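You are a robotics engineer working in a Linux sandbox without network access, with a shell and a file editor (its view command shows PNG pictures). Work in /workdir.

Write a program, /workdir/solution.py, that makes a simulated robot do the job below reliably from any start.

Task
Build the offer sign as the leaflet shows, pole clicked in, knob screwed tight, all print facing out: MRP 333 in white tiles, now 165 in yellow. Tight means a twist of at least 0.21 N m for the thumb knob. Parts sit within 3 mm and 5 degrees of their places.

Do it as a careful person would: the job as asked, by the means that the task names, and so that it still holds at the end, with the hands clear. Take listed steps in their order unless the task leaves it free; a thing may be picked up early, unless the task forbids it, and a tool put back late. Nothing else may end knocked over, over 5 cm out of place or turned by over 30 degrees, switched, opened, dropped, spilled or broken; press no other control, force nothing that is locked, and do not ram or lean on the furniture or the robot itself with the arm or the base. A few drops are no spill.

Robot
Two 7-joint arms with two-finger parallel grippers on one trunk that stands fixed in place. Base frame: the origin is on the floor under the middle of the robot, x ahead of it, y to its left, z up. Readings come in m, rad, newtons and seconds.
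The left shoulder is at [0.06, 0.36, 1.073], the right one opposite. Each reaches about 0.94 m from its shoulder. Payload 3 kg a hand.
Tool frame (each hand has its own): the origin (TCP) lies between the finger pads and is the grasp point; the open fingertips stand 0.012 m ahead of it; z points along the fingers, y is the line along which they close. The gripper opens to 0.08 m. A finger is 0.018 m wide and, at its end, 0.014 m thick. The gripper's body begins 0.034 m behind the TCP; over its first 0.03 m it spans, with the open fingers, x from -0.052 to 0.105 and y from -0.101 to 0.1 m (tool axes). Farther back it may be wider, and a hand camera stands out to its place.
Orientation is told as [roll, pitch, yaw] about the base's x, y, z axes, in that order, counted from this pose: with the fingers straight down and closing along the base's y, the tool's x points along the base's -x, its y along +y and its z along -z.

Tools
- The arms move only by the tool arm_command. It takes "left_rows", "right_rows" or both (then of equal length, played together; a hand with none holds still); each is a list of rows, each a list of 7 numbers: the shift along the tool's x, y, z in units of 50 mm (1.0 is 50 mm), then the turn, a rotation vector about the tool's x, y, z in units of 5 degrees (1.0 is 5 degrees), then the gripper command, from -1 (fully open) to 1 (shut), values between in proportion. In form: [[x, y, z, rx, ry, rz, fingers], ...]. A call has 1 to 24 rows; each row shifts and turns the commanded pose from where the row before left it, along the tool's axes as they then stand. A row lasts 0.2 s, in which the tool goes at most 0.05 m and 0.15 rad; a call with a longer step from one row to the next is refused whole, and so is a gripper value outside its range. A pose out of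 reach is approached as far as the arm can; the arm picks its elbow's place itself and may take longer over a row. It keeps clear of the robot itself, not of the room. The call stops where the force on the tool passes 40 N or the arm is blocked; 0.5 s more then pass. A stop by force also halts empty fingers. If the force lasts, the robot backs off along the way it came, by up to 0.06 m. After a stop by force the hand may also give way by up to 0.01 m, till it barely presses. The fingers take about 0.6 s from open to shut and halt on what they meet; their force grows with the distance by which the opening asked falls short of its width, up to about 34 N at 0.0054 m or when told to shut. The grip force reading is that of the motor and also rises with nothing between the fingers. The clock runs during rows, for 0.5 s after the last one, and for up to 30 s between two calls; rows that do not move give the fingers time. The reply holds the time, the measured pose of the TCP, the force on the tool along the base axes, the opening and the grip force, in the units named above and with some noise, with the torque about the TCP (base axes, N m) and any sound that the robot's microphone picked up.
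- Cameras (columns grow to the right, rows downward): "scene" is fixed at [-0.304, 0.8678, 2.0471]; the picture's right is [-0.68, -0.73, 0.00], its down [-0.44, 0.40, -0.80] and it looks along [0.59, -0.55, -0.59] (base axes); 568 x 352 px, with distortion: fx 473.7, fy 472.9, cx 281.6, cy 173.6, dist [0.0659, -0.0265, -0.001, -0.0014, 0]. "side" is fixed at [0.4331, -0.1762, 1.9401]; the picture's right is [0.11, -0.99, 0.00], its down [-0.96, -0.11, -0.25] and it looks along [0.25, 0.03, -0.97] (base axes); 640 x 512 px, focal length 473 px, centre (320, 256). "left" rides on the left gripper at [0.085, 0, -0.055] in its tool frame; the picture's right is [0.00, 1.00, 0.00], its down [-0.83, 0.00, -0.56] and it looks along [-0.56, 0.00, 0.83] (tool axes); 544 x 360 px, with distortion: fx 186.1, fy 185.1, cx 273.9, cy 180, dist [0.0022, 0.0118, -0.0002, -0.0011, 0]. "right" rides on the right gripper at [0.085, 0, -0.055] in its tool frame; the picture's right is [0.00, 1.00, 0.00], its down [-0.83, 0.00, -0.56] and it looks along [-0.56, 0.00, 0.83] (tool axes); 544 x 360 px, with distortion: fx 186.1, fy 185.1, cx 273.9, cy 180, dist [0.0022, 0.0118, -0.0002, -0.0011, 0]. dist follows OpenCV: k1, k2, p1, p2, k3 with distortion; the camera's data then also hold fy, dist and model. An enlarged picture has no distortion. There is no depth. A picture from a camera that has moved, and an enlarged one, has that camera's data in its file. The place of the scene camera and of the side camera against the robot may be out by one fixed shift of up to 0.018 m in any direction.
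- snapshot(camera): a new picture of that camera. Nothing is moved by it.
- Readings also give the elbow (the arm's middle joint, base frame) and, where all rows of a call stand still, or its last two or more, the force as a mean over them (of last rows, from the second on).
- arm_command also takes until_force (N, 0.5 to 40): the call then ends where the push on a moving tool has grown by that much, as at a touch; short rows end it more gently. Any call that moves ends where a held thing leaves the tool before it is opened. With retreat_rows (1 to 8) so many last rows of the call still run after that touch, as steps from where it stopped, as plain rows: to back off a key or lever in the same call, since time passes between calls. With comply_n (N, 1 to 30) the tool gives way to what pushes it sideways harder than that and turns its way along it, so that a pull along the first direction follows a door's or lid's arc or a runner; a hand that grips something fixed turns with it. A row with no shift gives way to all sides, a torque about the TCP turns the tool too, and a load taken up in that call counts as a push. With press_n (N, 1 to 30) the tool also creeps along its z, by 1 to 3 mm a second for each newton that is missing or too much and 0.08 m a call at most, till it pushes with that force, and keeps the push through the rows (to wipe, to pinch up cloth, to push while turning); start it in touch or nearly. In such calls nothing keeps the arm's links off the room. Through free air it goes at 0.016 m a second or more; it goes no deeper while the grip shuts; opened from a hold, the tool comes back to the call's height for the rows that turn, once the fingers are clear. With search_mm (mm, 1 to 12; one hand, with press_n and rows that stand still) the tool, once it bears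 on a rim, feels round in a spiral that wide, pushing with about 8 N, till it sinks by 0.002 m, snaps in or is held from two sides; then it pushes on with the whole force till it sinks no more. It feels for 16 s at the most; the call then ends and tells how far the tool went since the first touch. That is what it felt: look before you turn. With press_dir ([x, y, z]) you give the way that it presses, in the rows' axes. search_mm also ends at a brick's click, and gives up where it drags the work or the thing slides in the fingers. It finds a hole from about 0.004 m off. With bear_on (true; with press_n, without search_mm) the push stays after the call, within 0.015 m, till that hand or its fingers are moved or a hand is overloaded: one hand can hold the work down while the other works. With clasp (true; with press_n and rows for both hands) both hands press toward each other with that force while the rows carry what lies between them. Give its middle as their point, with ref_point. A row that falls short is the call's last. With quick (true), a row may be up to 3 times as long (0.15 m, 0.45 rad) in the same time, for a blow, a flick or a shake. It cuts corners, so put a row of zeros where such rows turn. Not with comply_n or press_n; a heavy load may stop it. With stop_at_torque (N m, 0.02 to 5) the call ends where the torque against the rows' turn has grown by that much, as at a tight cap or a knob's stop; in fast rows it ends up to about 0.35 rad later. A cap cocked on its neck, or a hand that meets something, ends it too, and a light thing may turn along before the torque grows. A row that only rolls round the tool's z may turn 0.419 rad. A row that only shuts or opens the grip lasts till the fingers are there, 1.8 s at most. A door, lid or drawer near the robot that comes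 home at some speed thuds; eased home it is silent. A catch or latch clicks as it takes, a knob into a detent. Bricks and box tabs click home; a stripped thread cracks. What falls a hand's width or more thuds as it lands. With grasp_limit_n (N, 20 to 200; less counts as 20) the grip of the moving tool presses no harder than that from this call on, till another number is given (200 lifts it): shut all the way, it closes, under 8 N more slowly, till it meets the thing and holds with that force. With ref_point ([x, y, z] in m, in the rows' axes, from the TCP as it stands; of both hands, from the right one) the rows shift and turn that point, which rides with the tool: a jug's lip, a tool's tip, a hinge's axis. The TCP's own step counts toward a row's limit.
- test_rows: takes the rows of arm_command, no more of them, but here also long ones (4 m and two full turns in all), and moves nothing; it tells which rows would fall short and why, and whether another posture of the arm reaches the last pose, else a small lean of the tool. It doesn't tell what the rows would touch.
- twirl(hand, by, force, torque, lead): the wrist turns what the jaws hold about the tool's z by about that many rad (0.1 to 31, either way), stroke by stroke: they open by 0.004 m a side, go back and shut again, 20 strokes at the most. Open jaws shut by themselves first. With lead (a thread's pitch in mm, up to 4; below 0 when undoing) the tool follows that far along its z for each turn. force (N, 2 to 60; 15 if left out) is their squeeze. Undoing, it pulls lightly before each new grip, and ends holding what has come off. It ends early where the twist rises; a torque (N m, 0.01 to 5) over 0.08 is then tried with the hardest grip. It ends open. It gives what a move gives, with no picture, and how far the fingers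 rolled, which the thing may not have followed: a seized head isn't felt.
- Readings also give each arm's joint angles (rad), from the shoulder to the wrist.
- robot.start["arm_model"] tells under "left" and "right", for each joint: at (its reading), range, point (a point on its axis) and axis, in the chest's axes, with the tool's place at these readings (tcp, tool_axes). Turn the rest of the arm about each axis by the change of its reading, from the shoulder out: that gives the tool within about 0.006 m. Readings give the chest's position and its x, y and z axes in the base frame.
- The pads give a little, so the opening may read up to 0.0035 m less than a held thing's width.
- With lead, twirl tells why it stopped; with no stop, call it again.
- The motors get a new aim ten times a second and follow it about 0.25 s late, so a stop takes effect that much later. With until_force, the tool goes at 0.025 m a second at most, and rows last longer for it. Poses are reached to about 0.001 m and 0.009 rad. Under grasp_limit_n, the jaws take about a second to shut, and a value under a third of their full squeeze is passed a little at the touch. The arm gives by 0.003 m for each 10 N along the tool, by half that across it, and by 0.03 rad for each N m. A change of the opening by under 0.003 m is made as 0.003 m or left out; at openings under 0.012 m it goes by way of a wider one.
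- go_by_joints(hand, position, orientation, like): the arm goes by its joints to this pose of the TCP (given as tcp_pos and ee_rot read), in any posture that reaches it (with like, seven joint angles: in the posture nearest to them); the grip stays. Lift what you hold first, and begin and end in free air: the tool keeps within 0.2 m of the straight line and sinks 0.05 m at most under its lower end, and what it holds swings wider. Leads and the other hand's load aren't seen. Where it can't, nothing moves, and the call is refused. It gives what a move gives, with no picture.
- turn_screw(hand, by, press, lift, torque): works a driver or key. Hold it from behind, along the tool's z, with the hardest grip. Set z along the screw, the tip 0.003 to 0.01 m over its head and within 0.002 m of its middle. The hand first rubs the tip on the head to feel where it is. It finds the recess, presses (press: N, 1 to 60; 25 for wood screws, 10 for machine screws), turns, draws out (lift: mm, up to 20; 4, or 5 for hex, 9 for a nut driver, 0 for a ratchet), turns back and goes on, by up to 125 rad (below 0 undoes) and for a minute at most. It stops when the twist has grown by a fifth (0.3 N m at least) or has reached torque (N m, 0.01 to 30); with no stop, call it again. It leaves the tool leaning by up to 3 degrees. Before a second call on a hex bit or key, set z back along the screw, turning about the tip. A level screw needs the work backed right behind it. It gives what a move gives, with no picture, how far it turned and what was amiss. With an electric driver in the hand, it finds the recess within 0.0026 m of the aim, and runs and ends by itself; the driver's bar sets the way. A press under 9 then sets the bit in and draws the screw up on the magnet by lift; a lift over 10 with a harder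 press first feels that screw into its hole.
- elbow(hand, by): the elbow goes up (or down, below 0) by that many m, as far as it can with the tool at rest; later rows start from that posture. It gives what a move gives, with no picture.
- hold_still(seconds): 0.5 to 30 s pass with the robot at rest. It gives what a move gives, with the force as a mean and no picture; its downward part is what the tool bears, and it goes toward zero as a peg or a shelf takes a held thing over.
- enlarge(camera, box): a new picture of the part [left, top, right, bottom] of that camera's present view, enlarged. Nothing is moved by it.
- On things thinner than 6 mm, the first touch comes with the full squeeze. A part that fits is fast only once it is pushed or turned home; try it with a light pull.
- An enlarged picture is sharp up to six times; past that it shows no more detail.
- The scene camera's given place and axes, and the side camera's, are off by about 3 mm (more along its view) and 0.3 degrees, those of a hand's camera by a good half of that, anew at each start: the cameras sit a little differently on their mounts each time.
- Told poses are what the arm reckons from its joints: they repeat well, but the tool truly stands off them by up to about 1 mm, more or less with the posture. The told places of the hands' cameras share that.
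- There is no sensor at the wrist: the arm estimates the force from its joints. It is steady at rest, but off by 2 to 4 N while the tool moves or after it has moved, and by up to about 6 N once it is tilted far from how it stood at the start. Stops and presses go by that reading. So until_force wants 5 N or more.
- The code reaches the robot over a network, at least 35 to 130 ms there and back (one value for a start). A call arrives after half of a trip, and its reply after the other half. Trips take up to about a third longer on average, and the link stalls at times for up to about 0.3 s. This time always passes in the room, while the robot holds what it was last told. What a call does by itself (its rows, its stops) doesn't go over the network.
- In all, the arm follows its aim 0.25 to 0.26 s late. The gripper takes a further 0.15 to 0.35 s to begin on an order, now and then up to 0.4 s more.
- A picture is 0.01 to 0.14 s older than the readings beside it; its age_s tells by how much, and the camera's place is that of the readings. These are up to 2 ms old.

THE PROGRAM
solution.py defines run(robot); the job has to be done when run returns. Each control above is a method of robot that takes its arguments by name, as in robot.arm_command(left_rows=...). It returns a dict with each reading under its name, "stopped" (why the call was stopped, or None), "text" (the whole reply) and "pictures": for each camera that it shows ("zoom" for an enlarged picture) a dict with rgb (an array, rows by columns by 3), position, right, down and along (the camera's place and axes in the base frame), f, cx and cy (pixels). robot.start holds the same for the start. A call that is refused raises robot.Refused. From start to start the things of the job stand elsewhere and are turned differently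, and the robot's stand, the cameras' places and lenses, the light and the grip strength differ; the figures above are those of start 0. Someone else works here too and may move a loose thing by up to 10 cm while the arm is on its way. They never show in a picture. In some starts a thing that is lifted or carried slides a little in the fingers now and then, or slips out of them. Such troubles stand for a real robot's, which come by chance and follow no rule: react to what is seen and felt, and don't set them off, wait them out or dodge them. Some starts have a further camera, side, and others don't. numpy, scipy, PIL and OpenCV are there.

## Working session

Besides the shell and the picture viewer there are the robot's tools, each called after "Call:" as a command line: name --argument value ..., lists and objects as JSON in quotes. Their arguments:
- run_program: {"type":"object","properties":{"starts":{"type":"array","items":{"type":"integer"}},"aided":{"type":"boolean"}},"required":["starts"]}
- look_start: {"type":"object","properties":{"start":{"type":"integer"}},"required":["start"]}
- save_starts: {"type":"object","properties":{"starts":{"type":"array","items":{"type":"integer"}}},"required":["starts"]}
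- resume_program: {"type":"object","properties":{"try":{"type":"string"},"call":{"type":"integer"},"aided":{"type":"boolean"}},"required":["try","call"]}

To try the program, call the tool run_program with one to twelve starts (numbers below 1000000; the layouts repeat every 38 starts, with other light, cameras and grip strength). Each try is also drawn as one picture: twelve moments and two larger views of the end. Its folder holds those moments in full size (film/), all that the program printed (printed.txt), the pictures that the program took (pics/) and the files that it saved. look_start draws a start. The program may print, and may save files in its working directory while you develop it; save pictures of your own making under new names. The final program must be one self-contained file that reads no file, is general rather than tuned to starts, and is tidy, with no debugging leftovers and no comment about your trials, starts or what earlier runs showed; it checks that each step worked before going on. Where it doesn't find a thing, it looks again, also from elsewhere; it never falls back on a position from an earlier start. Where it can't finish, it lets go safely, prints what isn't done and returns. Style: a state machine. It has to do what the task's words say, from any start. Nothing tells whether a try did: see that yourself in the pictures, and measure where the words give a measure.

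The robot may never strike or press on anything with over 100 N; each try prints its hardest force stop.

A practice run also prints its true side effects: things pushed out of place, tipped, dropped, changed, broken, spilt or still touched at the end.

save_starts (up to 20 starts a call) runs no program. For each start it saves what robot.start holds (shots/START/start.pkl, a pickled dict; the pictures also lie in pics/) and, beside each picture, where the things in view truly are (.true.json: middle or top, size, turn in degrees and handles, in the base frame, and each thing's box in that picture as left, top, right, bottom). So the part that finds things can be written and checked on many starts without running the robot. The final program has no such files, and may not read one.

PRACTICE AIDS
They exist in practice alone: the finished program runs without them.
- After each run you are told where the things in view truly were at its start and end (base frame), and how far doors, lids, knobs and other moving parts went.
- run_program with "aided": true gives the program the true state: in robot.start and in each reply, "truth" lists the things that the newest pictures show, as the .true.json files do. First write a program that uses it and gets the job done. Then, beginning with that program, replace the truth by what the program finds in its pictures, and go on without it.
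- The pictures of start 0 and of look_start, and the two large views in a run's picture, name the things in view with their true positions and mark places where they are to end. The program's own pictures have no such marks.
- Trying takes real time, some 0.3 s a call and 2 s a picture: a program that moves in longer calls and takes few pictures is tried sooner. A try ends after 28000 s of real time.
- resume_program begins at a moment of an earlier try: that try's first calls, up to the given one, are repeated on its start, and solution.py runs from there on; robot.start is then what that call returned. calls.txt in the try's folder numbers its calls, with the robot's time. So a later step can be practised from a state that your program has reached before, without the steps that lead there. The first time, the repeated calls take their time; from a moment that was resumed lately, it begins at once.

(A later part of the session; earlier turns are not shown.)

Call:
run_program --starts '[240,241,242,243,244,245,246,247,248,249,250,251]' --aided true

```text
start 240: the program ran to its end; ended at 970 s after 555 calls; force stops 0; side effects: none; picture: runs/047_start240/film.png
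truly, at the start (base frame, m): sign foot middle [0.786, 0.039, 0.9], turned -91.0 degrees; sign frame middle [0.818, -0.197, 0.944], turned -93.0 degrees; name plate middle [0.702, -0.143, 0.906], turned -93.0 degrees; offer disc middle [0.716, -0.254, 0.929], turned -93.0 degrees; white number three tile middle [0.702, 0.449, 0.905], turned -90.0 degrees; white number three tile middle [0.702, 0.335, 0.905], turned -90.0 degrees; white number three tile middle [0.702, 0.221, 0.905], turned -90.0 degrees; yellow number one tile middle [0.758, 0.335, 0.914], turned -90.0 degrees; yellow number six tile middle [0.758, 0.221, 0.914], turned -90.0 degrees; yellow number five tile middle [0.758, 0.449, 0.914], turned -90.0 degrees; sign pole middle [0.847, -0.339, 0.974], turned -93.0 degrees; thumb knob middle [0.873, -0.422, 0.888], turned 12.0 degrees; white number two tile middle [0.702, 0.278, 0.905], turned -90.0 degrees; white number eight tile middle [0.702, 0.392, 0.905], turned -90.0 degrees; yellow number eight tile middle [0.758, 0.278, 0.914], turned -90.0 degrees; yellow number seven tile middle [0.758, 0.392, 0.914], turned -90.0 degrees
truly, at the end (base frame, m): sign foot middle [0.697, 0.042, 0.9], turned -90.0 degrees; sign frame middle [0.708, 0.042, 1.003], turned -90.0 degrees; name plate middle [0.718, 0.086, 1.071], turned -90.0 degrees; offer disc middle [0.719, -0.024, 1.094], turned -90.0 degrees; white number three tile middle [0.695, 0.037, 1.028], turned -90.0 degrees; white number three tile middle [0.695, -0.001, 1.028], turned -90.0 degrees; white number three tile middle [0.695, -0.039, 1.028], turned -90.0 degrees; yellow number one tile middle [0.671, 0.06, 0.977], turned -90.0 degrees; yellow number six tile middle [0.671, 0.013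, 0.977], turned -90.0 degrees; yellow number five tile middle [0.671, -0.036, 0.977], turned -90.0 degrees; sign pole middle [0.739, 0.042, 0.979], turned -90.0 degrees; thumb knob middle [0.739, 0.042, 1.073], turned 22.0 degrees; white number eight tile middle [0.7, 0.392, 0.905], turned -90.0 degrees
truly, parts that move: spray bottle trigger turns from 0 (shut) to 20 (open) degrees: -0 at the start, -0 to -0 on the way, -0 at the end
The sign is built.

start 241: the program ran to its end; ended at 878 s after 514 calls; force stops 0; side effects: none; picture: runs/047_start241/film.png
truly, at the start (base frame, m): sign foot middle [0.781, -0.06, 0.9], turned -108.0 degrees; sign frame middle [0.814, -0.303, 0.944], turned -90.0 degrees; name plate middle [0.695, -0.255, 0.906], turned -90.0 degrees; offer disc middle [0.715, -0.365, 0.929], turned -90.0 degrees; white number three tile middle [0.702, 0.349, 0.905], turned -90.0 degrees; white number three tile middle [0.702, 0.235, 0.905], turned -90.0 degrees; white number three tile middle [0.702, 0.121, 0.905], turned -90.0 degrees; yellow number one tile middle [0.758, 0.235, 0.914], turned -90.0 degrees; yellow number six tile middle [0.758, 0.121, 0.914], turned -90.0 degrees; yellow number five tile middle [0.758, 0.349, 0.914], turned -90.0 degrees; sign pole middle [0.85, -0.443, 0.974], turned -90.0 degrees; thumb knob middle [0.783, -0.503, 0.888], turned 57.0 degrees; white number eight tile middle [0.702, 0.292, 0.905], turned -90.0 degrees; white number two tile middle [0.702, 0.178, 0.905], turned -90.0 degrees; yellow number seven tile middle [0.758, 0.292, 0.914], turned -90.0 degrees; sign parts holder middle [0.77, -0.325, 0.895], turned -90.0 degrees
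truly, at the end (base frame, m): sign foot middle [0.72, -0.063, 0.9], turned -108.0 degrees; sign frame middle [0.73, -0.066, 1.003], turned -107.0 degrees; name plate middle [0.754, -0.027, 1.071], turned -107.0 degrees; offer disc middle [0.721, -0.132, 1.094], turned -107.0 degrees; white number three tile middle [0.716, -0.067, 1.028], turned -107.0 degrees; white number three tile middle [0.705, -0.103, 1.028], turned -107.0 degrees; white number three tile middle [0.693, -0.139, 1.028], turned -107.0 degrees; yellow number one tile middle [0.7, -0.037, 0.977], turned -107.0 degrees; yellow number six tile middle [0.686, -0.083, 0.977], turned -107.0 degrees; yellow number five tile middle [0.671, -0.129, 0.977], turned -107.0 degrees; sign pole middle [0.76, -0.076, 0.979], turned -17.0 degrees; thumb knob middle [0.76, -0.076, 1.073], turned 68.0 degrees
truly, parts that move: spray bottle trigger turns from 0 (shut) to 20 (open) degrees: -0 at the start, -0 to -0 on the way, -0 at the end
The sign is built.

start 242: the program ran to its end; ended at 890 s after 518 calls; force stops 0; side effects: none; picture: runs/047_start242/film.png
truly, at the start (base frame, m): sign foot middle [0.674, 0.09, 0.9], turned -72.0 degrees; sign frame middle [0.717, -0.166, 0.944], turned -90.0 degrees; name plate middle [0.598, -0.118, 0.906], turned -90.0 degrees; offer disc middle [0.618, -0.228, 0.929], turned -90.0 degrees; white number three tile middle [0.602, 0.499, 0.905], turned -90.0 degrees; white number three tile middle [0.602, 0.385, 0.905], turned -90.0 degrees; white number three tile middle [0.602, 0.271, 0.905], turned -90.0 degrees; yellow number one tile middle [0.658, 0.385, 0.914], turned -90.0 degrees; yellow number six tile middle [0.658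, 0.271, 0.914], turned -90.0 degrees; yellow number five tile middle [0.658, 0.499, 0.914], turned -90.0 degrees; sign pole middle [0.753, -0.306, 0.974], turned -90.0 degrees; thumb knob middle [0.656, -0.381, 0.888], turned 84.0 degrees; white number two tile middle [0.602, 0.328, 0.905], turned -90.0 degrees; sign parts holder middle [0.673, -0.188, 0.895], turned -90.0 degrees; yellow number eight tile middle [0.658, 0.328, 0.914], turned -90.0 degrees; white number eight tile middle [0.602, 0.442, 0.905], turned -90.0 degrees
truly, at the end (base frame, m): sign foot middle [0.675, 0.09, 0.9], turned -72.0 degrees; sign frame middle [0.685, 0.094, 1.003], turned -72.0 degrees; name plate middle [0.681, 0.138, 1.071], turned -72.0 degrees; offer disc middle [0.715, 0.034, 1.094], turned -72.0 degrees; white number three tile middle [0.674, 0.085, 1.028], turned -72.0 degrees; white number three tile middle [0.686, 0.048, 1.028], turned -72.0 degrees; white number three tile middle [0.698, 0.012, 1.028], turned -72.0 degrees; yellow number one tile middle [0.644, 0.1, 0.977], turned -72.0 degrees; yellow number six tile middle [0.659, 0.055, 0.976], turned -72.0 degrees; yellow number five tile middle [0.674, 0.009, 0.976], turned -72.0 degrees; sign pole middle [0.715, 0.103, 0.979], turned -162.0 degrees; thumb knob middle [0.714, 0.103, 1.073], turned 168.0 degrees; white number eight tile middle [0.602, 0.442, 0.905], turned -90.0 degrees; yellow number seven tile middle [0.658, 0.442, 0.914], turned -90.0 degrees; white number two tile middle [0.602, 0.328, 0.905], turned -90.0 degrees; number tile holder middle [0.63, 0.385, 0.887], turned -90.0 degrees
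truly, parts that move: spray bottle trigger turns from 0 (shut) to 20 (open) degrees: -0 at the start, -0 to -0 on the way, -0 at the end
The sign is built.

start 243: the program ran to its end; ended at 892 s after 498 calls; force stops 0; side effects: none; picture: runs/047_start243/film.png
truly, at the start (base frame, m): sign foot middle [0.666, 0.04, 0.9], turned -76.0 degrees; sign frame middle [0.714, -0.203, 0.944], turned -90.0 degrees; name plate middle [0.595, -0.155, 0.906], turned -90.0 degrees; offer disc middle [0.615, -0.265, 0.929], turned -90.0 degrees; white number three tile middle [0.602, 0.449, 0.905], turned -90.0 degrees; white number three tile middle [0.602, 0.335, 0.905], turned -90.0 degrees; white number three tile middle [0.602, 0.221, 0.905], turned -90.0 degrees; yellow number one tile middle [0.658, 0.335, 0.914], turned -90.0 degrees; yellow number six tile middle [0.658, 0.221, 0.914], turned -90.0 degrees; yellow number five tile middle [0.658, 0.449, 0.914], turned -90.0 degrees; sign pole middle [0.75, -0.343, 0.974], turned -90.0 degrees; thumb knob middle [0.828, -0.251, 0.888], turned -159.0 degrees; white number two tile middle [0.602, 0.278, 0.905], turned -90.0 degrees; white number eight tile middle [0.602, 0.392, 0.905], turned -90.0 degrees; yellow number eight tile middle [0.658, 0.278, 0.914], turned -90.0 degrees; sign parts holder middle [0.67, -0.225, 0.895], turned -90.0 degrees
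truly, at the end (base frame, m): sign foot middle [0.666, 0.04, 0.9], turned -76.0 degrees; sign frame middle [0.677, 0.043, 1.003], turned -76.0 degrees; name plate middle [0.677, 0.088, 1.071], turned -76.0 degrees; offer disc middle [0.702, -0.02, 1.094], turned -76.0 degrees; white number three tile middle [0.665, 0.035, 1.028], turned -76.0 degrees; white number three tile middle [0.674, -0.003, 1.028], turned -76.0 degrees; white number three tile middle [0.684, -0.039, 1.028], turned -76.0 degrees; yellow number one tile middle [0.636, 0.052, 0.977], turned -76.0 degrees; yellow number six tile middle [0.648, 0.005, 0.977], turned -76.0 degrees; yellow number five tile middle [0.659, -0.041, 0.977], turned -76.0 degrees; sign pole middle [0.707, 0.05, 0.979], turned -76.0 degrees; thumb knob middle [0.707, 0.05, 1.073], turned 170.0 degrees; white number eight tile middle [0.602, 0.392, 0.905], turned -90.0 degrees; yellow number seven tile middle [0.658, 0.392, 0.914], turned -90.0 degrees; white number two tile middle [0.602, 0.278, 0.905], turned -90.0 degrees; number tile holder middle [0.63, 0.335, 0.887], turned -90.0 degrees
truly, parts that move: spray bottle trigger turns from 0 (shut) to 20 (open) degrees: -0 at the start, -0 to -0 on the way, -0 at the end
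The sign is built.

start 244: the program ran to its end; ended at 1924 s after 489 calls; force stops 0; side effects: none; picture: runs/047_start244/film.png
truly, at the start (base frame, m): sign foot middle [0.766, -0.12, 0.9], turned -87.0 degrees; sign frame middle [0.814, -0.353, 0.944], turned -90.0 degrees; name plate middle [0.695, -0.305, 0.906], turned -90.0 degrees; offer disc middle [0.715, -0.415, 0.929], turned -90.0 degrees; white number three tile middle [0.702, 0.299, 0.905], turned -90.0 degrees; white number three tile middle [0.702, 0.185, 0.905], turned -90.0 degrees; white number three tile middle [0.702, 0.071, 0.905], turned -90.0 degrees; yellow number one tile middle [0.758, 0.185, 0.914], turned -90.0 degrees; yellow number six tile middle [0.758, 0.071, 0.914], turned -90.0 degrees; yellow number five tile middle [0.758, 0.299, 0.914], turned -90.0 degrees; sign pole middle [0.85, -0.493, 0.974], turned -90.0 degrees; thumb knob middle [0.925, -0.459, 0.888], turned -80.0 degrees; white number two tile middle [0.702, 0.128, 0.905], turned -90.0 degrees; white number eight tile middle [0.702, 0.242, 0.905], turned -90.0 degrees; yellow number eight tile middle [0.758, 0.128, 0.914], turned -90.0 degrees; number tile holder middle [0.73, 0.185, 0.887], turned -90.0 degrees
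truly, at the end (base frame, m): sign foot middle [0.725, -0.094, 0.9], turned -89.0 degrees; sign frame middle [0.707, -0.674, 0.919], turned -88.0 degrees; name plate middle [0.695, -0.305, 0.906], turned -90.0 degrees; offer disc middle [0.715, -0.415, 0.929], turned -90.0 degrees; white number three tile middle [0.702, 0.299, 0.905], turned -90.0 degrees; white number three tile middle [0.702, 0.185, 0.905], turned -90.0 degrees; white number three tile middle [0.702, 0.071, 0.905], turned -90.0 degrees; yellow number one tile middle [0.758, 0.185, 0.914], turned -90.0 degrees; yellow number six tile middle [0.758, 0.071, 0.914], turned -90.0 degrees; yellow number five tile middle [0.758, 0.299, 0.914], turned -90.0 degrees; sign pole middle [0.767, -0.093, 0.979], turned 2.0 degrees; thumb knob middle [0.928, -0.458, 0.888], turned -79.0 degrees
truly, parts that move: spray bottle trigger turns from 0 (shut) to 20 (open) degrees: -0 at the start, -0 to -0 on the way, -0 at the end
Setback: the foot is not where it was.
Setback: the right arm was stopped: stopped in row 3 (right hand): the held thing left the tool; the commanded pose is now the measured one.
Setback: no hand can bring the frame to its place.
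Setback: no hand can bring the frame to its place.
Setback: no hand can bring the frame to its place.
Setback: no hand can bring the frame to its place.
Setback: no hand can bring the frame to its place.
Setback: no hand can bring the frame to its place.
Setback: no hand can bring the frame to its place.
The frame is nowhere to be seen.
Not done: frame on the pole; knob screwed tight; yellow 1 in the now row; yellow 6 in the now row; yellow 5 in the now row; white 3 in the MRP row; white 3 in the MRP row; white 3 in the MRP row; name plate in the frame; disc in the frame.

start 245: the program ran to its end; ended at 932 s after 535 calls; force stops 0; side effects: none; picture: runs/047_start245/film.png
truly, at the start (base frame, m): sign foot middle [0.717, 0.038, 0.9], turned -79.0 degrees; sign frame middle [0.714, -0.203, 0.944], turned -90.0 degrees; name plate middle [0.595, -0.155, 0.906], turned -90.0 degrees; offer disc middle [0.615, -0.265, 0.929], turned -90.0 degrees; white number three tile middle [0.602, 0.449, 0.905], turned -90.0 degrees; white number three tile middle [0.602, 0.335, 0.905], turned -90.0 degrees; white number three tile middle [0.602, 0.221, 0.905], turned -90.0 degrees; yellow number one tile middle [0.658, 0.335, 0.914], turned -90.0 degrees; yellow number six tile middle [0.658, 0.221, 0.914], turned -90.0 degrees; yellow number five tile middle [0.658, 0.449, 0.914], turned -90.0 degrees; sign pole middle [0.75, -0.343, 0.974], turned -90.0 degrees; thumb knob middle [0.656, -0.407, 0.888], turned 107.0 degrees; sign parts holder middle [0.67, -0.225, 0.895], turned -90.0 degrees; white number two tile middle [0.602, 0.278, 0.905], turned -90.0 degrees; yellow number eight tile middle [0.658, 0.278, 0.914], turned -90.0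 degrees; sponge middle [0.835, -0.16, 0.892]
truly, at the end (base frame, m): sign foot middle [0.666, 0.074, 0.9], turned -81.0 degrees; sign frame middle [0.676, 0.076, 1.003], turned -81.0 degrees; name plate middle [0.68, 0.12, 1.071], turned -81.0 degrees; offer disc middle [0.697, 0.013, 1.094], turned -81.0 degrees; white number three tile middle [0.664, 0.068, 1.028], turned -81.0 degrees; white number three tile middle [0.67, 0.032, 1.028], turned -81.0 degrees; white number three tile middle [0.676, -0.007, 1.028], turned -81.0 degrees; yellow number one tile middle [0.636, 0.089, 0.977], turned -81.0 degrees; yellow number six tile middle [0.644, 0.041, 0.977], turned -81.0 degrees; yellow number five tile middle [0.652, -0.007, 0.977], turned -81.0 degrees; sign pole middle [0.707, 0.081, 0.979], turned -81.0 degrees; thumb knob middle [0.707, 0.081, 1.073], turned 129.0 degrees; white number eight tile middle [0.601, 0.392, 0.905], turned -91.0 degrees; yellow number seven tile middle [0.657, 0.392, 0.914], turned -91.0 degrees; white number two tile middle [0.6, 0.278, 0.905], turned -91.0 degrees; number tile holder middle [0.628, 0.335, 0.887], turned -91.0 degrees
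Setback: the foot is not where it was.
Setback: the yellow tile did not go in.
The sign is built.

start 246: the program ran to its end; ended at 1117 s after 601 calls; force stops 0; side effects: none; picture: runs/047_start246/film.png
truly, at the start (base frame, m): sign foot middle [0.669, 0.091, 0.9], turned -97.0 degrees; sign frame middle [0.837, 0.072, 0.936], turned 103.0 degrees; name plate middle [0.585, -0.139, 0.906], turned -89.0 degrees; offer disc middle [0.607, -0.249, 0.929], turned -89.0 degrees; white number three tile middle [0.602, 0.499, 0.905], turned -90.0 degrees; white number three tile middle [0.602, 0.385, 0.905], turned -90.0 degrees; white number three tile middle [0.602, 0.271, 0.905], turned -90.0 degrees; yellow number one tile middle [0.658, 0.385, 0.914], turned -90.0 degrees; yellow number six tile middle [0.658, 0.271, 0.914], turned -90.0 degrees; yellow number five tile middle [0.658, 0.499, 0.914], turned -90.0 degrees; sign pole middle [0.744, -0.324, 0.974], turned -89.0 degrees; thumb knob middle [0.712, -0.265, 0.896], turned -2.0 degrees; white number eight tile middle [0.602, 0.442, 0.905], turned -90.0 degrees; sign parts holder middle [0.661, -0.207, 0.895], turned -89.0 degrees; yellow number seven tile middle [0.658, 0.442, 0.914], turned -90.0 degrees; white number two tile middle [0.602, 0.328, 0.905], turned -90.0 degrees
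truly, at the end (base frame, m): sign foot middle [0.669, 0.091, 0.9], turned -97.0 degrees; sign frame middle [0.68, 0.09, 1.003], turned -97.0 degrees; name plate middle [0.696, 0.133, 1.071], turned -97.0 degrees; offer disc middle [0.682, 0.022, 1.094], turned -97.0 degrees; white number three tile middle [0.666, 0.086, 1.028], turned -97.0 degrees; white number three tile middle [0.662, 0.049, 1.028], turned -97.0 degrees; white number three tile middle [0.657, 0.011, 1.028], turned -97.0 degrees; yellow number one tile middle [0.645, 0.113, 0.977], turned -97.0 degrees; yellow number six tile middle [0.639, 0.065, 0.977], turned -97.0 degrees; yellow number five tile middle [0.634, 0.017, 0.977], turned -97.0 degrees; sign pole middle [0.711, 0.086, 0.979], turned 173.0 degrees; thumb knob middle [0.711, 0.086, 1.073], turned 18.0 degrees; white number eight tile middle [0.602, 0.442, 0.905], turned -90.0 degrees; yellow number seven tile middle [0.658, 0.442, 0.914], turned -90.0 degrees; white number two tile middle [0.602, 0.328, 0.905], turned -90.0 degrees; number tile holder middle [0.63, 0.385, 0.887], turned -90.0 degrees
truly, parts that move: spray bottle trigger turns from 0 (shut) to 20 (open) degrees: -0 at the start, -0 to -0 on the way, -0 at the end
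Setback: the right arm was stopped: stopped in row 3 (right hand): the held thing left the tool; the commanded pose is now the measured one.
Setback: the fingers met something over the frame.
Setback: the fingers met something over the frame.
Setback: the fingers met something over the frame.
Setback: the fingers met something over the frame.
The sign is built.

start 247: the program ran to its end; ended at 1066 s after 586 calls; force stops 0; side effects: none; picture: runs/047_start247/film.png
truly, at the start (base frame, m): sign foot middle [0.768, 0.033, 0.9], turned -92.0 degrees; sign frame middle [0.814, -0.203, 0.944], turned -90.0 degrees; name plate middle [0.695, -0.155, 0.906], turned -90.0 degrees; offer disc middle [0.715, -0.265, 0.929], turned -90.0 degrees; white number three tile middle [0.702, 0.449, 0.905], turned -90.0 degrees; white number three tile middle [0.702, 0.335, 0.905], turned -90.0 degrees; white number three tile middle [0.702, 0.221, 0.905], turned -90.0 degrees; yellow number one tile middle [0.758, 0.335, 0.914], turned -90.0 degrees; yellow number six tile middle [0.758, 0.221, 0.914], turned -90.0 degrees; yellow number five tile middle [0.758, 0.449, 0.914], turned -90.0 degrees; sign pole middle [0.85, -0.343, 0.974], turned -90.0 degrees; thumb knob middle [0.96, -0.359, 0.888], turned -66.0 degrees; sign parts holder middle [0.77, -0.225, 0.895], turned -90.0 degrees; white number two tile middle [0.702, 0.278, 0.905], turned -90.0 degrees; white number eight tile middle [0.702, 0.392, 0.905], turned -90.0 degrees; yellow number eight tile middle [0.758, 0.278, 0.914], turned -90.0 degrees
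truly, at the end (base frame, m): sign foot middle [0.713, 0.053, 0.9], turned -92.0 degrees; sign frame middle [0.724, 0.053, 1.003], turned -92.0 degrees; name plate middle [0.736, 0.096, 1.071], turned -92.0 degrees; offer disc middle [0.731, -0.013, 1.094], turned -91.0 degrees; white number three tile middle [0.711, 0.049, 1.028], turned -92.0 degrees; white number three tile middle [0.709, 0.01, 1.028], turned -92.0 degrees; white number three tile middle [0.708, -0.028, 1.028], turned -92.0 degrees; yellow number one tile middle [0.687, 0.073, 0.977], turned -92.0 degrees; yellow number six tile middle [0.686, 0.025, 0.976], turned -92.0 degrees; yellow number five tile middle [0.683, -0.023, 0.977], turned -92.0 degrees; sign pole middle [0.755, 0.052, 0.979], turned -2.0 degrees; thumb knob middle [0.755, 0.052, 1.073], turned -99.0 degrees; white number eight tile middle [0.701, 0.392, 0.905], turned -91.0 degrees
truly, parts that move: spray bottle trigger turns from 0 (shut) to 20 (open) degrees: -0 at the start, -0 to -0 on the way, -0 at the end
Setback: the right arm was stopped: stopped in row 4 (right hand): the held thing left the tool; the commanded pose is now the measured one.
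The sign is built.

start 248: the program ran to its end; ended at 972 s after 548 calls; force stops 0; side effects: none; picture: runs/047_start248/film.png
truly, at the start (base frame, m): sign foot middle [0.773, -0.054, 0.9], turned -100.0 degrees; sign frame middle [0.806, -0.328, 0.944], turned 96.0 degrees; name plate middle [0.702, -0.275, 0.906], turned -93.0 degrees; offer disc middle [0.715, -0.386, 0.929], turned -93.0 degrees; white number three tile middle [0.702, 0.349, 0.905], turned -90.0 degrees; white number three tile middle [0.702, 0.235, 0.905], turned -90.0 degrees; white number three tile middle [0.702, 0.121, 0.905], turned -90.0 degrees; yellow number one tile middle [0.758, 0.235, 0.914], turned -90.0 degrees; yellow number six tile middle [0.758, 0.121, 0.914], turned -90.0 degrees; yellow number five tile middle [0.758, 0.349, 0.914], turned -90.0 degrees; sign pole middle [0.845, -0.471, 0.974], turned -93.0 degrees; thumb knob middle [0.976, -0.44, 0.888], turned -22.0 degrees; white number two tile middle [0.702, 0.178, 0.905], turned -90.0 degrees; white number eight tile middle [0.702, 0.292, 0.905], turned -90.0 degrees; yellow number eight tile middle [0.758, 0.178, 0.914], turned -90.0 degrees; number tile holder middle [0.73, 0.235, 0.887], turned -90.0 degrees
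truly, at the end (base frame, m): sign foot middle [0.718, -0.056, 0.9], turned -100.0 degrees; sign frame middle [0.728, -0.058, 1.003], turned -100.0 degrees; name plate middle [0.747, -0.016, 1.071], turned -100.0 degrees; offer disc middle [0.73, -0.125, 1.094], turned -100.0 degrees; white number three tile middle [0.714, -0.061, 1.028], turned -100.0 degrees; white number three tile middle [0.708, -0.098, 1.028], turned -100.0 degrees; white number three tile middle [0.702, -0.136, 1.028], turned -100.0 degrees; yellow number one tile middle [0.695, -0.033, 0.977], turned -100.0 degrees; yellow number six tile middle [0.687, -0.08, 0.977], turned -100.0 degrees; yellow number five tile middle [0.678, -0.127, 0.977], turned -100.0 degrees; sign pole middle [0.759, -0.064, 0.979], turned -100.0 degrees; thumb knob middle [0.759, -0.064, 1.073], turned -104.0 degrees
truly, parts that move: spray bottle trigger turns from 0 (shut) to 20 (open) degrees: -0 at the start, -0 to -0 on the way, -0 at the end
Setback: the pole did not go in.
Setback: the right arm fell short.
The sign is built.

start 249: the program ran to its end; ended at 1934 s after 892 calls; force stops 0; side effects: none; picture: runs/047_start249/film.png
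truly, at the start (base frame, m): sign foot middle [0.67, -0.077, 0.9], turned -89.0 degrees; sign frame middle [0.664, -0.303, 0.944], turned -90.0 degrees; name plate middle [0.545, -0.255, 0.906], turned -90.0 degrees; offer disc middle [0.565, -0.365, 0.929], turned -90.0 degrees; white number three tile middle [0.552, 0.349, 0.905], turned -90.0 degrees; white number three tile middle [0.552, 0.235, 0.905], turned -90.0 degrees; white number three tile middle [0.552, 0.121, 0.905], turned -90.0 degrees; yellow number one tile middle [0.608, 0.235, 0.914], turned -90.0 degrees; yellow number six tile middle [0.608, 0.121, 0.914], turned -90.0 degrees; yellow number five tile middle [0.608, 0.349, 0.914], turned -90.0 degrees; sign pole middle [0.7, -0.443, 0.974], turned -90.0 degrees; thumb knob middle [0.806, -0.387, 0.888], turned -6.0 degrees; yellow number seven tile middle [0.608, 0.292, 0.914], turned -90.0 degrees; yellow number eight tile middle [0.608, 0.178, 0.914], turned -90.0 degrees; white number eight tile middle [0.552, 0.292, 0.905], turned -90.0 degrees; white number two tile middle [0.552, 0.178, 0.905], turned -90.0 degrees
truly, at the end (base frame, m): sign foot middle [0.67, -0.077, 0.9], turned -89.0 degrees; sign frame middle [0.681, -0.076, 1.003], turned -89.0 degrees; name plate middle [0.691, -0.032, 1.071], turned -89.0 degrees; offer disc middle [0.693, -0.142, 1.094], turned -89.0 degrees; white number three tile middle [0.668, -0.081, 1.028], turned -89.0 degrees; white number three tile middle [0.668, -0.119, 1.028], turned -89.0 degrees; white number three tile middle [0.669, -0.158, 1.028], turned -89.0 degrees; yellow number one tile middle [0.643, -0.058, 0.977], turned -89.0 degrees; yellow number six tile middle [0.644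, -0.105, 0.977], turned -89.0 degrees; yellow number five tile middle [0.645, -0.154, 0.977], turned -89.0 degrees; sign pole middle [0.712, -0.076, 0.979], turned 1.0 degrees; thumb knob middle [0.712, -0.076, 1.073], turned 3.0 degrees; white number eight tile middle [0.552, 0.292, 0.905], turned -90.0 degrees; yellow number seven tile middle [0.608, 0.292, 0.914], turned -90.0 degrees; sign parts holder middle [0.624, -0.325, 0.895], turned -91.0 degrees; number tile holder middle [0.58, 0.235, 0.887], turned -90.0 degrees
truly, parts that move: spray bottle trigger turns from 0 (shut) to 20 (open) degrees: -0 at the start, -0 to -0 on the way, -0 at the end
Setback: the right arm was stopped: stopped in row 7 (right hand): the held thing left the tool; the commanded pose is now the measured one.
Setback: the right arm was stopped: stopped in row 3 (right hand): the held thing left the tool; the commanded pose is now the measured one.
Setback: the right arm was stopped: stopped in row 3 (right hand): the held thing left the tool; the commanded pose is now the measured one.
Setback: the white tile is the other way round.
Setback: the fingers met something over the white tile.
Setback: the left arm was stopped: stopped in row 4 (left hand): the force on the tool changed by as much as was asked; the commanded pose now lies on the row's line, as far along as the tool got.
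Setback: the left arm was stopped: stopped in row 4 (left hand): the force on the tool changed by as much as was asked; the commanded pose now lies on the row's line, as far along as the tool got.
Setback: arm_command was refused: row 2 steps farther than a row can; nothing moved.
Setback: the name plate is the other way round.
The sign is built.

start 250: the program ran to its end; ended at 868 s after 498 calls; force stops 0; side effects: none; picture: runs/047_start250/film.png
truly, at the start (base frame, m): sign foot middle [0.709, 0.022, 0.9], turned -91.0 degrees; sign frame middle [0.714, -0.203, 0.944], turned -90.0 degrees; name plate middle [0.595, -0.155, 0.906], turned -90.0 degrees; offer disc middle [0.615, -0.265, 0.929], turned -90.0 degrees; white number three tile middle [0.602, 0.449, 0.905], turned -90.0 degrees; white number three tile middle [0.602, 0.335, 0.905], turned -90.0 degrees; white number three tile middle [0.602, 0.221, 0.905], turned -90.0 degrees; yellow number one tile middle [0.658, 0.335, 0.914], turned -90.0 degrees; yellow number six tile middle [0.658, 0.221, 0.914], turned -90.0 degrees; yellow number five tile middle [0.658, 0.449, 0.914], turned -90.0 degrees; sign pole middle [0.75, -0.343, 0.974], turned -90.0 degrees; thumb knob middle [0.607, -0.415, 0.888], turned -152.0 degrees; white number eight tile middle [0.602, 0.392, 0.905], turned -90.0 degrees; yellow number seven tile middle [0.658, 0.392, 0.914], turned -90.0 degrees; white number two tile middle [0.602, 0.278, 0.905], turned -90.0 degrees; yellow number eight tile middle [0.658, 0.278, 0.914], turned -90.0 degrees
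truly, at the end (base frame, m): sign foot middle [0.702, 0.04, 0.9], turned -86.0 degrees; sign frame middle [0.713, 0.04, 1.003], turned -86.0 degrees; name plate middle [0.721, 0.085, 1.071], turned -86.0 degrees; offer disc middle [0.727, -0.024, 1.094], turned -86.0 degrees; white number three tile middle [0.7, 0.035, 1.028], turned -86.0 degrees; white number three tile middle [0.702, -0.003, 1.028], turned -86.0 degrees; white number three tile middle [0.705, -0.041, 1.028], turned -86.0 degrees; yellow number one tile middle [0.675, 0.058, 0.977], turned -86.0 degrees; yellow number six tile middle [0.678, 0.009, 0.977], turned -86.0 degrees; yellow number five tile middle [0.681, -0.039, 0.977], turned -86.0 degrees; sign pole middle [0.744, 0.043, 0.979], turned -86.0 degrees; thumb knob middle [0.744, 0.043, 1.073], turned -153.0 degrees; white number eight tile middle [0.602, 0.392, 0.905], turned -90.0 degrees; yellow number seven tile middle [0.658, 0.392, 0.914], turned -90.0 degrees; white number two tile middle [0.602, 0.278, 0.905], turned -90.0 degrees; number tile holder middle [0.63, 0.335, 0.887], turned -90.0 degrees
truly, parts that move: spray bottle trigger turns from 0 (shut) to 20 (open) degrees: -0 at the start, -0 to -0 on the way, -0 at the end
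Setback: the foot is not where it was.
The sign is built.

start 251: the program ran to its end; ended at 1061 s after 629 calls; force stops 0; side effects: none; picture: runs/047_start251/film.png
truly, at the start (base frame, m): sign foot middle [0.772, -0.016, 0.9], turned -89.0 degrees; sign frame middle [0.814, -0.253, 0.944], turned -90.0 degrees; name plate middle [0.695, -0.205, 0.906], turned -90.0 degrees; offer disc middle [0.715, -0.315, 0.929], turned -90.0 degrees; white number three tile middle [0.702, 0.399, 0.905], turned -90.0 degrees; white number three tile middle [0.702, 0.285, 0.905], turned -90.0 degrees; white number three tile middle [0.702, 0.171, 0.905], turned -90.0 degrees; yellow number one tile middle [0.758, 0.285, 0.914], turned -90.0 degrees; yellow number six tile middle [0.758, 0.171, 0.914], turned -90.0 degrees; yellow number five tile middle [0.758, 0.399, 0.914], turned -90.0 degrees; sign pole middle [0.85, -0.393, 0.974], turned -90.0 degrees; thumb knob middle [0.646, -0.487, 0.888], turned -23.0 degrees; white number two tile middle [0.702, 0.228, 0.905], turned -90.0 degrees; white number eight tile middle [0.702, 0.342, 0.905], turned -90.0 degrees; yellow number eight tile middle [0.758, 0.228, 0.914], turned -90.0 degrees; yellow number seven tile middle [0.758, 0.342, 0.914], turned -90.0 degrees
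truly, at the end (base frame, m): sign foot middle [0.694, -0.027, 0.9], turned -88.0 degrees; sign frame middle [0.705, -0.028, 1.003], turned -87.0 degrees; name plate middle [0.714, 0.016, 1.071], turned -87.0 degrees; offer disc middle [0.719, -0.093, 1.094], turned -87.0 degrees; white number three tile middle [0.692, -0.033, 1.028], turned -87.0 degrees; white number three tile middle [0.694, -0.071, 1.028], turned -87.0 degrees; white number three tile middle [0.696, -0.109, 1.028], turned -87.0 degrees; yellow number one tile middle [0.667, -0.01, 0.977], turned -87.0 degrees; yellow number six tile middle [0.67, -0.058, 0.977], turned -87.0 degrees; yellow number five tile middle [0.672, -0.106, 0.977], turned -87.0 degrees; sign pole middle [0.736, -0.026, 0.979], turned 3.0 degrees; thumb knob middle [0.736, -0.026, 1.073], turned 3.0 degrees; white number eight tile middle [0.703, 0.341, 0.905], turned -89.0 degrees
truly, parts that move: spray bottle trigger turns from 0 (shut) to 20 (open) degrees: -0 at the start, -0 to -0 on the way, -0 at the end
Setback: the white tile did not go in.
Setback: the white tile did not go in.
Setback: the white tile did not go in.
The sign is built.
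```

```bash
cd /workdir
n=$(grep -n "left the tool" runs/047_start244/log.txt | head -1 | cut -d: -f1); sed -n "$((n-3)),$((n+36))p" runs/047_start244/log.txt | cut -c1-185
```

```text
      gap 23.8
#152 280s/625s carry 
      way [[538, 116, 131], [532, 121, 210], [379, -32, 306], [277, 36, 248]]
       right arm_command #153 ['stopped in row 3 (right hand): the held thing left the tool;'] [-3.2, 0.7, 0.9] 0.0
      go failed right [ 765.3  -92.7 1123.7] miss [  83.7 -254.9  -37.3] 1.8deg spare 38 twist 115 swing [ 0.3 -9.   0. ] q [-0.13, 0.78, 0.28, 0.92, -0.21, 1.3, -3.05]
   SETBACK the right arm was stopped: stopped in row 3 (right hand): the held thing left the tool; the commanded pose is now the measured one 
#153 284s/633s recover 
#155 287s/636s search frame
      o045 fit frame 0.09 moved [-3.3 -1.   2.7] 0.4deg  err [-150.4  263.4   62.1] h4 tilt9 FAILED
      o046 tum01 far 3 0.51 0.50 at [ 880.7 -358.5  942.7] y [ 1.  -0.  -0.2] z [ 0.2 -0.   1. ]  err [-1.3 -0.5 -0.3] h-0 tilt9 21s
      o047 tum02 close 3 0.57 0.57 0.57 0.57 at [ 880.6 -358.4  943.4] y [ 1.  -0.  -0.2] z [ 0.2 -0.   1. ]  err [-1.4 -0.4  0.4] h-0 tilt9 12s
      look_round True 0.57  err [-1.4 -0.4  0.4] h-0 tilt9
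#169 332s/698s approach right frame  lean 35 cost 4.97 -> pole MAKESHIFT at [-105.5  -63.    26. ] y[-1.  0.  0.] z[ 0.   0.7 -0.7] w3 put lean 45
      o048 fit frame 0.59 moved [ 0.8 -0.6 -0.8] 0.6deg  err [-0.5 -1.  -0.4] h-0 tilt9 
      o049 fit frame 0.48 moved [ 1.1 -0.1  0.2] 0.2deg  err [ 0.6 -1.2 -0.1] h-0 tilt9 
#174 350s/709s grasp 
      gap 2.7
#182 358s/722s carry 
      way [[437, 122, 51], [433, 119, 46], [407, 105, 186], [285, 53, 244], [174, -29, 236], [174, -29, 165]]
#187 369s/739s align 
      o050 fit pole 0.71 moved [ 1.9 -2.1 -0. ] 2.1deg  err [ 0.6 -1.8 -1.1] h-88 tilt0 
      o051 held frame 1 0.46/0.52/0.34 moved [-15.8  -0.6   2.2] 8.4deg  err [-17.6  -2.3   2.7] h-0 tilt1
      replan True None cost 4.97
#189 369s/741s carry 
#189 369s/741s lay_down 
      o052 held frame 1 0.53/0.54/0.40 moved [-0.5 -0.1  0.2] 0.3deg  err [-18.1  -2.4   3.1] h-0 tilt1
      way [[174, -29, 165], [244, -58, 185], [452, -46, 182], [672, 11, 180], [754, -63, 91]]
       right arm_command #195 ['stopped in row 5 (right hand): touch; the commanded pose now'] [-1.7, 1.9, -2.5] 0.0027
#197 407s/790s search frame
      o053 tum03 far 3 0.46 0.46 0.46 0.46 at [ 705.4 -674.1  918.1] y [-0.  0. -1.] z [ 1.  0. -0.]  err [-1.6 -0.1 -0.9] h-0 tilt90 24s
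      o054 tum04 close 3 0.53 0.53 0.53 0.53 at [ 705.8 -674.   917.5] y [ 0.  0. -1.] z [1. 0. 0.]  err [-1.2 -0.  -1.5] h-0 tilt90 15s
      look_round True 0.53  err [-1.2  0.  -0.2] h-0 tilt90
   SETBACK no hand can bring the frame to its place 
#210 459s/865s recover 
#212 478s/875s search frame
      o055 tum05 far 3 0.46 0.46 0.46 0.46 at [ 705.4 -674.1  917.8] y [-0.  0. -1.] z [ 1.  0. -0.]  err [-1.6 -0.1 -1.2] h-0 tilt90 24s
      o056 tum06 close 3 0.51 0.51 0.51 0.51 at [ 705.9 -674.5  917.6] y [ 0.  0. -1.] z [1. 0. 0.]  err [-1.1 -0.5 -1.4] h-0 tilt90 13s
      look_round True 0.52  err [-1.2 -0.4 -0.2] h-0 tilt90
   SETBACK no hand can bring the frame to its place 
#224 524s/947s recover 
```

```bash
cd /workdir && n=$(grep -n "row 2 steps" runs/047_start249/log.txt | head -1 | cut -d: -f1); sed -n "$((n-16)),$((n+3))p" runs/047_start249/log.txt | cut -c1-185; echo; grep -B6 -A1 "fell short" runs/047_start248/log.txt | cut -c1-185
```

```text
#700 1656s/1830s approach right name plate  lean 31 cost 5.86 -> parts holder MAKESHIFT at [ 0.  12.8 22.5] y[ 0. -0. -1.] z[-0.5 -0.9  0. ] w44 put lean 59
      o121 fit name plate 0.79 moved [ 0.8 -1.2 -0.5] 0.7deg  err [ 1.2 -1.1 -0.6] h180 tilt90 
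      o122 fit name plate 0.78 moved [-0.1 -0.   0.3] 0.1deg  err [ 1.2 -1.1 -0.2] h180 tilt90 
#706 1672s/1840s grasp 
       right arm_command #712 ['stopped in row 9 (right hand): touch; the commanded pose now'] [1.3, -1.2, 1.3] 0.054
      gap 43.8
#714 1681s/1847s carry 
      way [[306, -94, 35], [367, -49, 107], [461, 17, 115], [491, -47, 94]]
#717 1691s/1859s align 
      o123 fit parts holder 0.58 moved [-0.9 -0.9 -1. ] 0.7deg  err [-2.4 -1.8 -1. ] h-1 tilt0 
      o124 held name plate 1 0.72/0.74/0.30 moved [-0.6  0.4  0.8] 0.7deg  err [ 0.3  0.1 -0.6] h-179 tilt90
#725 1696s/1866s insert 
      height 9.0 [-1.6 -2.2  0. ]
#726 1698s/1868s release 
#729 1702s/1872s approach right name plate  lean 45 cost 1.86 -> frame
      go failed right [ 380. -500. 1160.] miss [  2.7 243.2  -0.4] 0.2deg spare 532 twist -2 swing [ -0.8 -59.6   0. ] q [0.94, -1.36, -0.46, 3.02, -1.44, 0.95, 1.3]
   SETBACK arm_command was refused: row 2 steps farther than a row can; nothing moved 
#732 1705s/1874s recover 
#734 1707s/1875s approach right name plate  lean 45 cost 2.46 -> frame
      o125 fit name plate 0.63 moved [ 3.5 -0.   0.8] 1.2deg  err [ 2.1  1.2 -0.2] h49 tilt90 

      o035 fit pole 0.62 moved [-1.1  0.2  0. ] 0.1deg  err [-3.1  1.3 -0.1] h0 tilt0 
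      o036 fit frame 0.54 moved [ 1.7  0.2 -0.4] 0.6deg  err [-1.7  1.7  1.1] h0 tilt1 
      misfit 1.7 -0.4 0.6
#154 280s/657s approach right disc  lean 59 cost 3.99 -> station MAKESHIFT at [  0.  -12.8  55. ] y[-1.  0.  0.] z[ 0.   0.9 -0.5] w71 put lean 31
      o037 fit disc 0.68 moved [-0.2 -0.6  0.4] 0.3deg  err [-0.2  0.7  1.7] h-0 tilt0 
      go failed right [ 702.  -384.7  958.1] miss [ 2.8  0.6 31.2] 1.5deg spare 291 twist -46 swing [ -3.1 -59.1   0. ] q [0.08, 0.36, -0.13, 2.35, -0.02, -0.58, 0.06]
   SETBACK the right arm fell short 
#163 299s/669s recover 
```

```bash
cd /workdir && n=$(grep -n "SETBACK" runs/047_start251/log.txt | head -1 | cut -d: -f1); sed -n "$((n-12)),$((n+36))p" runs/047_start251/log.txt | grep -v "way \|carry\|recover\|insert\|replan\|arm_command" | cut -c1-165; echo; n=$(grep -n "SETBACK" runs/047_start246/log.txt | head -1 | cut -d: -f1); sed -n "$((n+5)),$((n+75))p" runs/047_start246/log.txt | grep "approach\|fit frame\|arm_command\|gap\|look_round" | cut -c1-175 | head -24
```

```text
      o081 fit white tile 0.88 moved [ 0.5 -0.   0.1] 0.2deg  err [0.9 1.8 1.1] h-1 tilt0 
      o082 fit white tile 0.80 moved [0.2 0.1 0. ] 0.3deg  err [1.2 1.8 1.1] h-1 tilt0 
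#418 763s/1099s grasp 
      gap 3.2
#430 777s/1115s align 
      o083 fit tile rack 0.64 moved [ 0.1 -0.6 -0.1] 0.2deg  err [0.4 0.5 1.2] h-1 tilt0 
      o084 side 0.70 bias [-0.9  0.9  1.5] span 281 slant 69 yaw 50
      o085 held white tile 2 0.63/0.64/0.70 moved [-0.1 -0.2  0.1] 0.1deg  err [0.7 1.1 1.3] h-0 tilt1
   SETBACK the white tile did not go in height 15.0
#449 804s/1150s align 
      o086 fit tile rack 0.67 moved [0.2 0.5 0.3] 0.4deg  err [0.7 1.  1.5] h-0 tilt0 
      o087 side 0.66 bias [-0.2  1.4  1.2] span 284 slant 69 yaw 49
      o088 held white tile 2 0.68/0.69/0.74 moved [-0.  -0.2 -0.1] 0.1deg  err [0.6 1.4 0.7] h0 tilt0
   SETBACK the white tile did not go in height 14.9
#466 827s/1182s align 
      o089 fit tile rack 0.46 moved [ 0.   0.4 -0.1] 0.1deg  err [0.7 1.3 1.4] h-0 tilt0 
      o090 side 0.73 bias [-0.2  1.3  0.8] span 264 slant 80 yaw 0
      o091 held white tile 2 0.51/0.51/0.52 moved [0.2 0.2 0.6] 0.2deg  err [0.6 0.9 2. ] h1 tilt1
   SETBACK the white tile did not go in height 15.7
#490 870s/1238s align 
      o092 fit tile rack 0.63 moved [-1.3 -2.2 -0.1] 0.2deg  err [-0.6 -0.9  1.3] h-1 tilt0 
      o093 side 0.69 bias [-0.6  0.1  1.4] span 280 slant 69 yaw 50
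      o094 held white tile 2 0.61/0.62/0.70 moved [ 0.1  0.6 -0.3] 0.1deg  err [-0.4  0.3  0.8] h-0 tilt0
      height 0.3 [-1.1  2.5  8.6]
#501 884s/1257s release 
#504 888s/1261s approach left white tile 3 lean 28 cost 1.09 -> frame
      o095 fit white tile 0.70 moved [ 0.5 -1.  -0.5] 0.5deg  err [ 1.  -0.  -0.4] h-1 tilt0 
      o096 fit white tile 0.61 moved [0.2 0.3 0.4] 0.2deg  err [ 1.2  0.3 -0. ] h-1 tilt0 

      look_round True 0.64  err [-0.4  0.7  0. ] h-0 tilt90
#76 153s/450s approach left pole  lean 9 cost 0.73 -> FISH MAKESHIFT at [-1.2 13.5 26.4] y[-1.  -0.1 -0.1] z[ 0.1 -1.  -0.1] w21 put lean 0
      gap 15.5
       left arm_command #93 ['stopped in row 8 (left hand): touch; the commanded pose now '] [-0.5, -1.2, -0.8] 0.0155
      look_round True 0.65  err [-0.1  0.5  0. ] h-0 tilt90
#108 248s/548s approach right pole  lean 46 cost 4.01 -> foot MAKESHIFT at [  0.    9.7 125. ] y[ 1. -0.  0.] z[-0.  -0.7 -0.7] w16 put lean 44
       right arm_command #121 ['stopped in row 9 (right hand): touch; the commanded pose now'] [0.1, -2.1, -0.2] 0.0259
      gap 15.8
       right arm_command #134 ['heard: snap'] [-9.4, -3.4, 28.1] 0.0158
#139 334s/629s approach left frame  lean 10 cost 1.72 -> pole
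      o033 fit frame 0.66 moved [-0.1 -0.1 -0.6] 0.2deg  err [-0.  -0.2  0.5] h0 tilt0 
      o034 fit frame 0.64 moved [ 0.1 -0.2  0.2] 0.1deg  err [ 0.1 -0.3  0.6] h0 tilt0 
       left arm_command #154 ['stopped in row 3 (left hand): touch; the commanded pose now '] [-1.7, -0.2, 0.0] 0.0464
      o035 fit frame 0.07 moved [0.2 0.5 1.7] 2.4deg  err [-156.2   18.8   68.9] h160 tilt0 FAILED
#167 375s/665s approach left frame  lean 10 cost 2.30 -> pole
      o038 fit frame 0.67 moved [1.  0.7 1. ] 0.3deg  err [1.3 0.2 1.4] h0 tilt0 
      o039 fit frame 0.62 moved [-0.2 -0.1 -0.1] 0.1deg  err [1.1 0.1 1.3] h0 tilt0 
       left arm_command #179 ['stopped in row 3 (left hand): touch; the commanded pose now '] [-1.2, -0.7, 1.2] 0.0464
      o040 fit frame 0.06 moved [-1.   0.7  6.6] 2.1deg  err [-157.4   19.    73.9] h160 tilt0 FAILED
#193 416s/700s approach left frame  lean 10 cost 2.31 -> pole
      o043 fit frame 0.66 moved [ 0.1 -0.5  0.2] 0.1deg  err [ 0.1 -0.3  0.6] h0 tilt0 
      o044 fit frame 0.63 moved [0.2 0.2 0.3] 0.2deg  err [ 0.2 -0.1  0.9] h0 tilt0 
       left arm_command #204 ['stopped in row 4 (left hand): touch; the commanded pose now '] [0.7, -0.9, 1.1] 0.0464
```

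```bash
cd /workdir && python3 mont.py v/m.png 2 1.0 runs/047_start244/o049_frame.jpg runs/047_start244/o051_held_frame.jpg; grep -n "def ways_to_rest" -A16 src/30_parts.py; ls runs/047_start244/state0{1,2}*.pkl | tr '\n' ' '
```

```text
166:def ways_to_rest(shape, fallen=True):
167-    """The poses in which a shape may be found on a level top, with its middle over the origin."""
168-    all_round = range(0, 360, 15)
169-    if shape is KNOB:
170-        ways = [(0, 0), (180, 0), *product([90] * fallen, range(0, 360, 20))]
171-    elif shape in CARDS:
172-        ways = product([90, -90], all_round)
173-    elif shape is POLE:
174-        ways = [*product([90], all_round), *product([0] * fallen, all_round[:6])]
175-    else:
176-        ways = product([0], range(-30, 31, 15) if shape in (RACK, HOLDER) else all_round)
177-    poses = [standing((0, 0, 0), heading * DEG) @ turn(EX, tumble * DEG) for tumble, heading in ways]
178-    return [nudged(pose, -np.append(carry(pose, shape.middle)[:2], carry(pose, shape.corners)[:, 2].min()))
179-            for pose in poses]
180-
181-
182-def finger_marks(gap):
runs/047_start244/state0110.pkl runs/047_start244/state0115.pkl runs/047_start244/state0138.pkl runs/047_start244/state0139.pkl runs/047_start244/state0155.pkl runs/047_start244/state0169.pkl runs/047_start244/state0197.pkl runs/047_start244/state0210.pkl runs/047_start244/state0212.pkl runs/047_start244/state0224.pkl runs/047_start244/state0226.pkl runs/047_start244/state0238.pkl runs/047_start244/state0240.pkl runs/047_start244/state0293.pkl runs/047_start244/state0295.pkl 
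```

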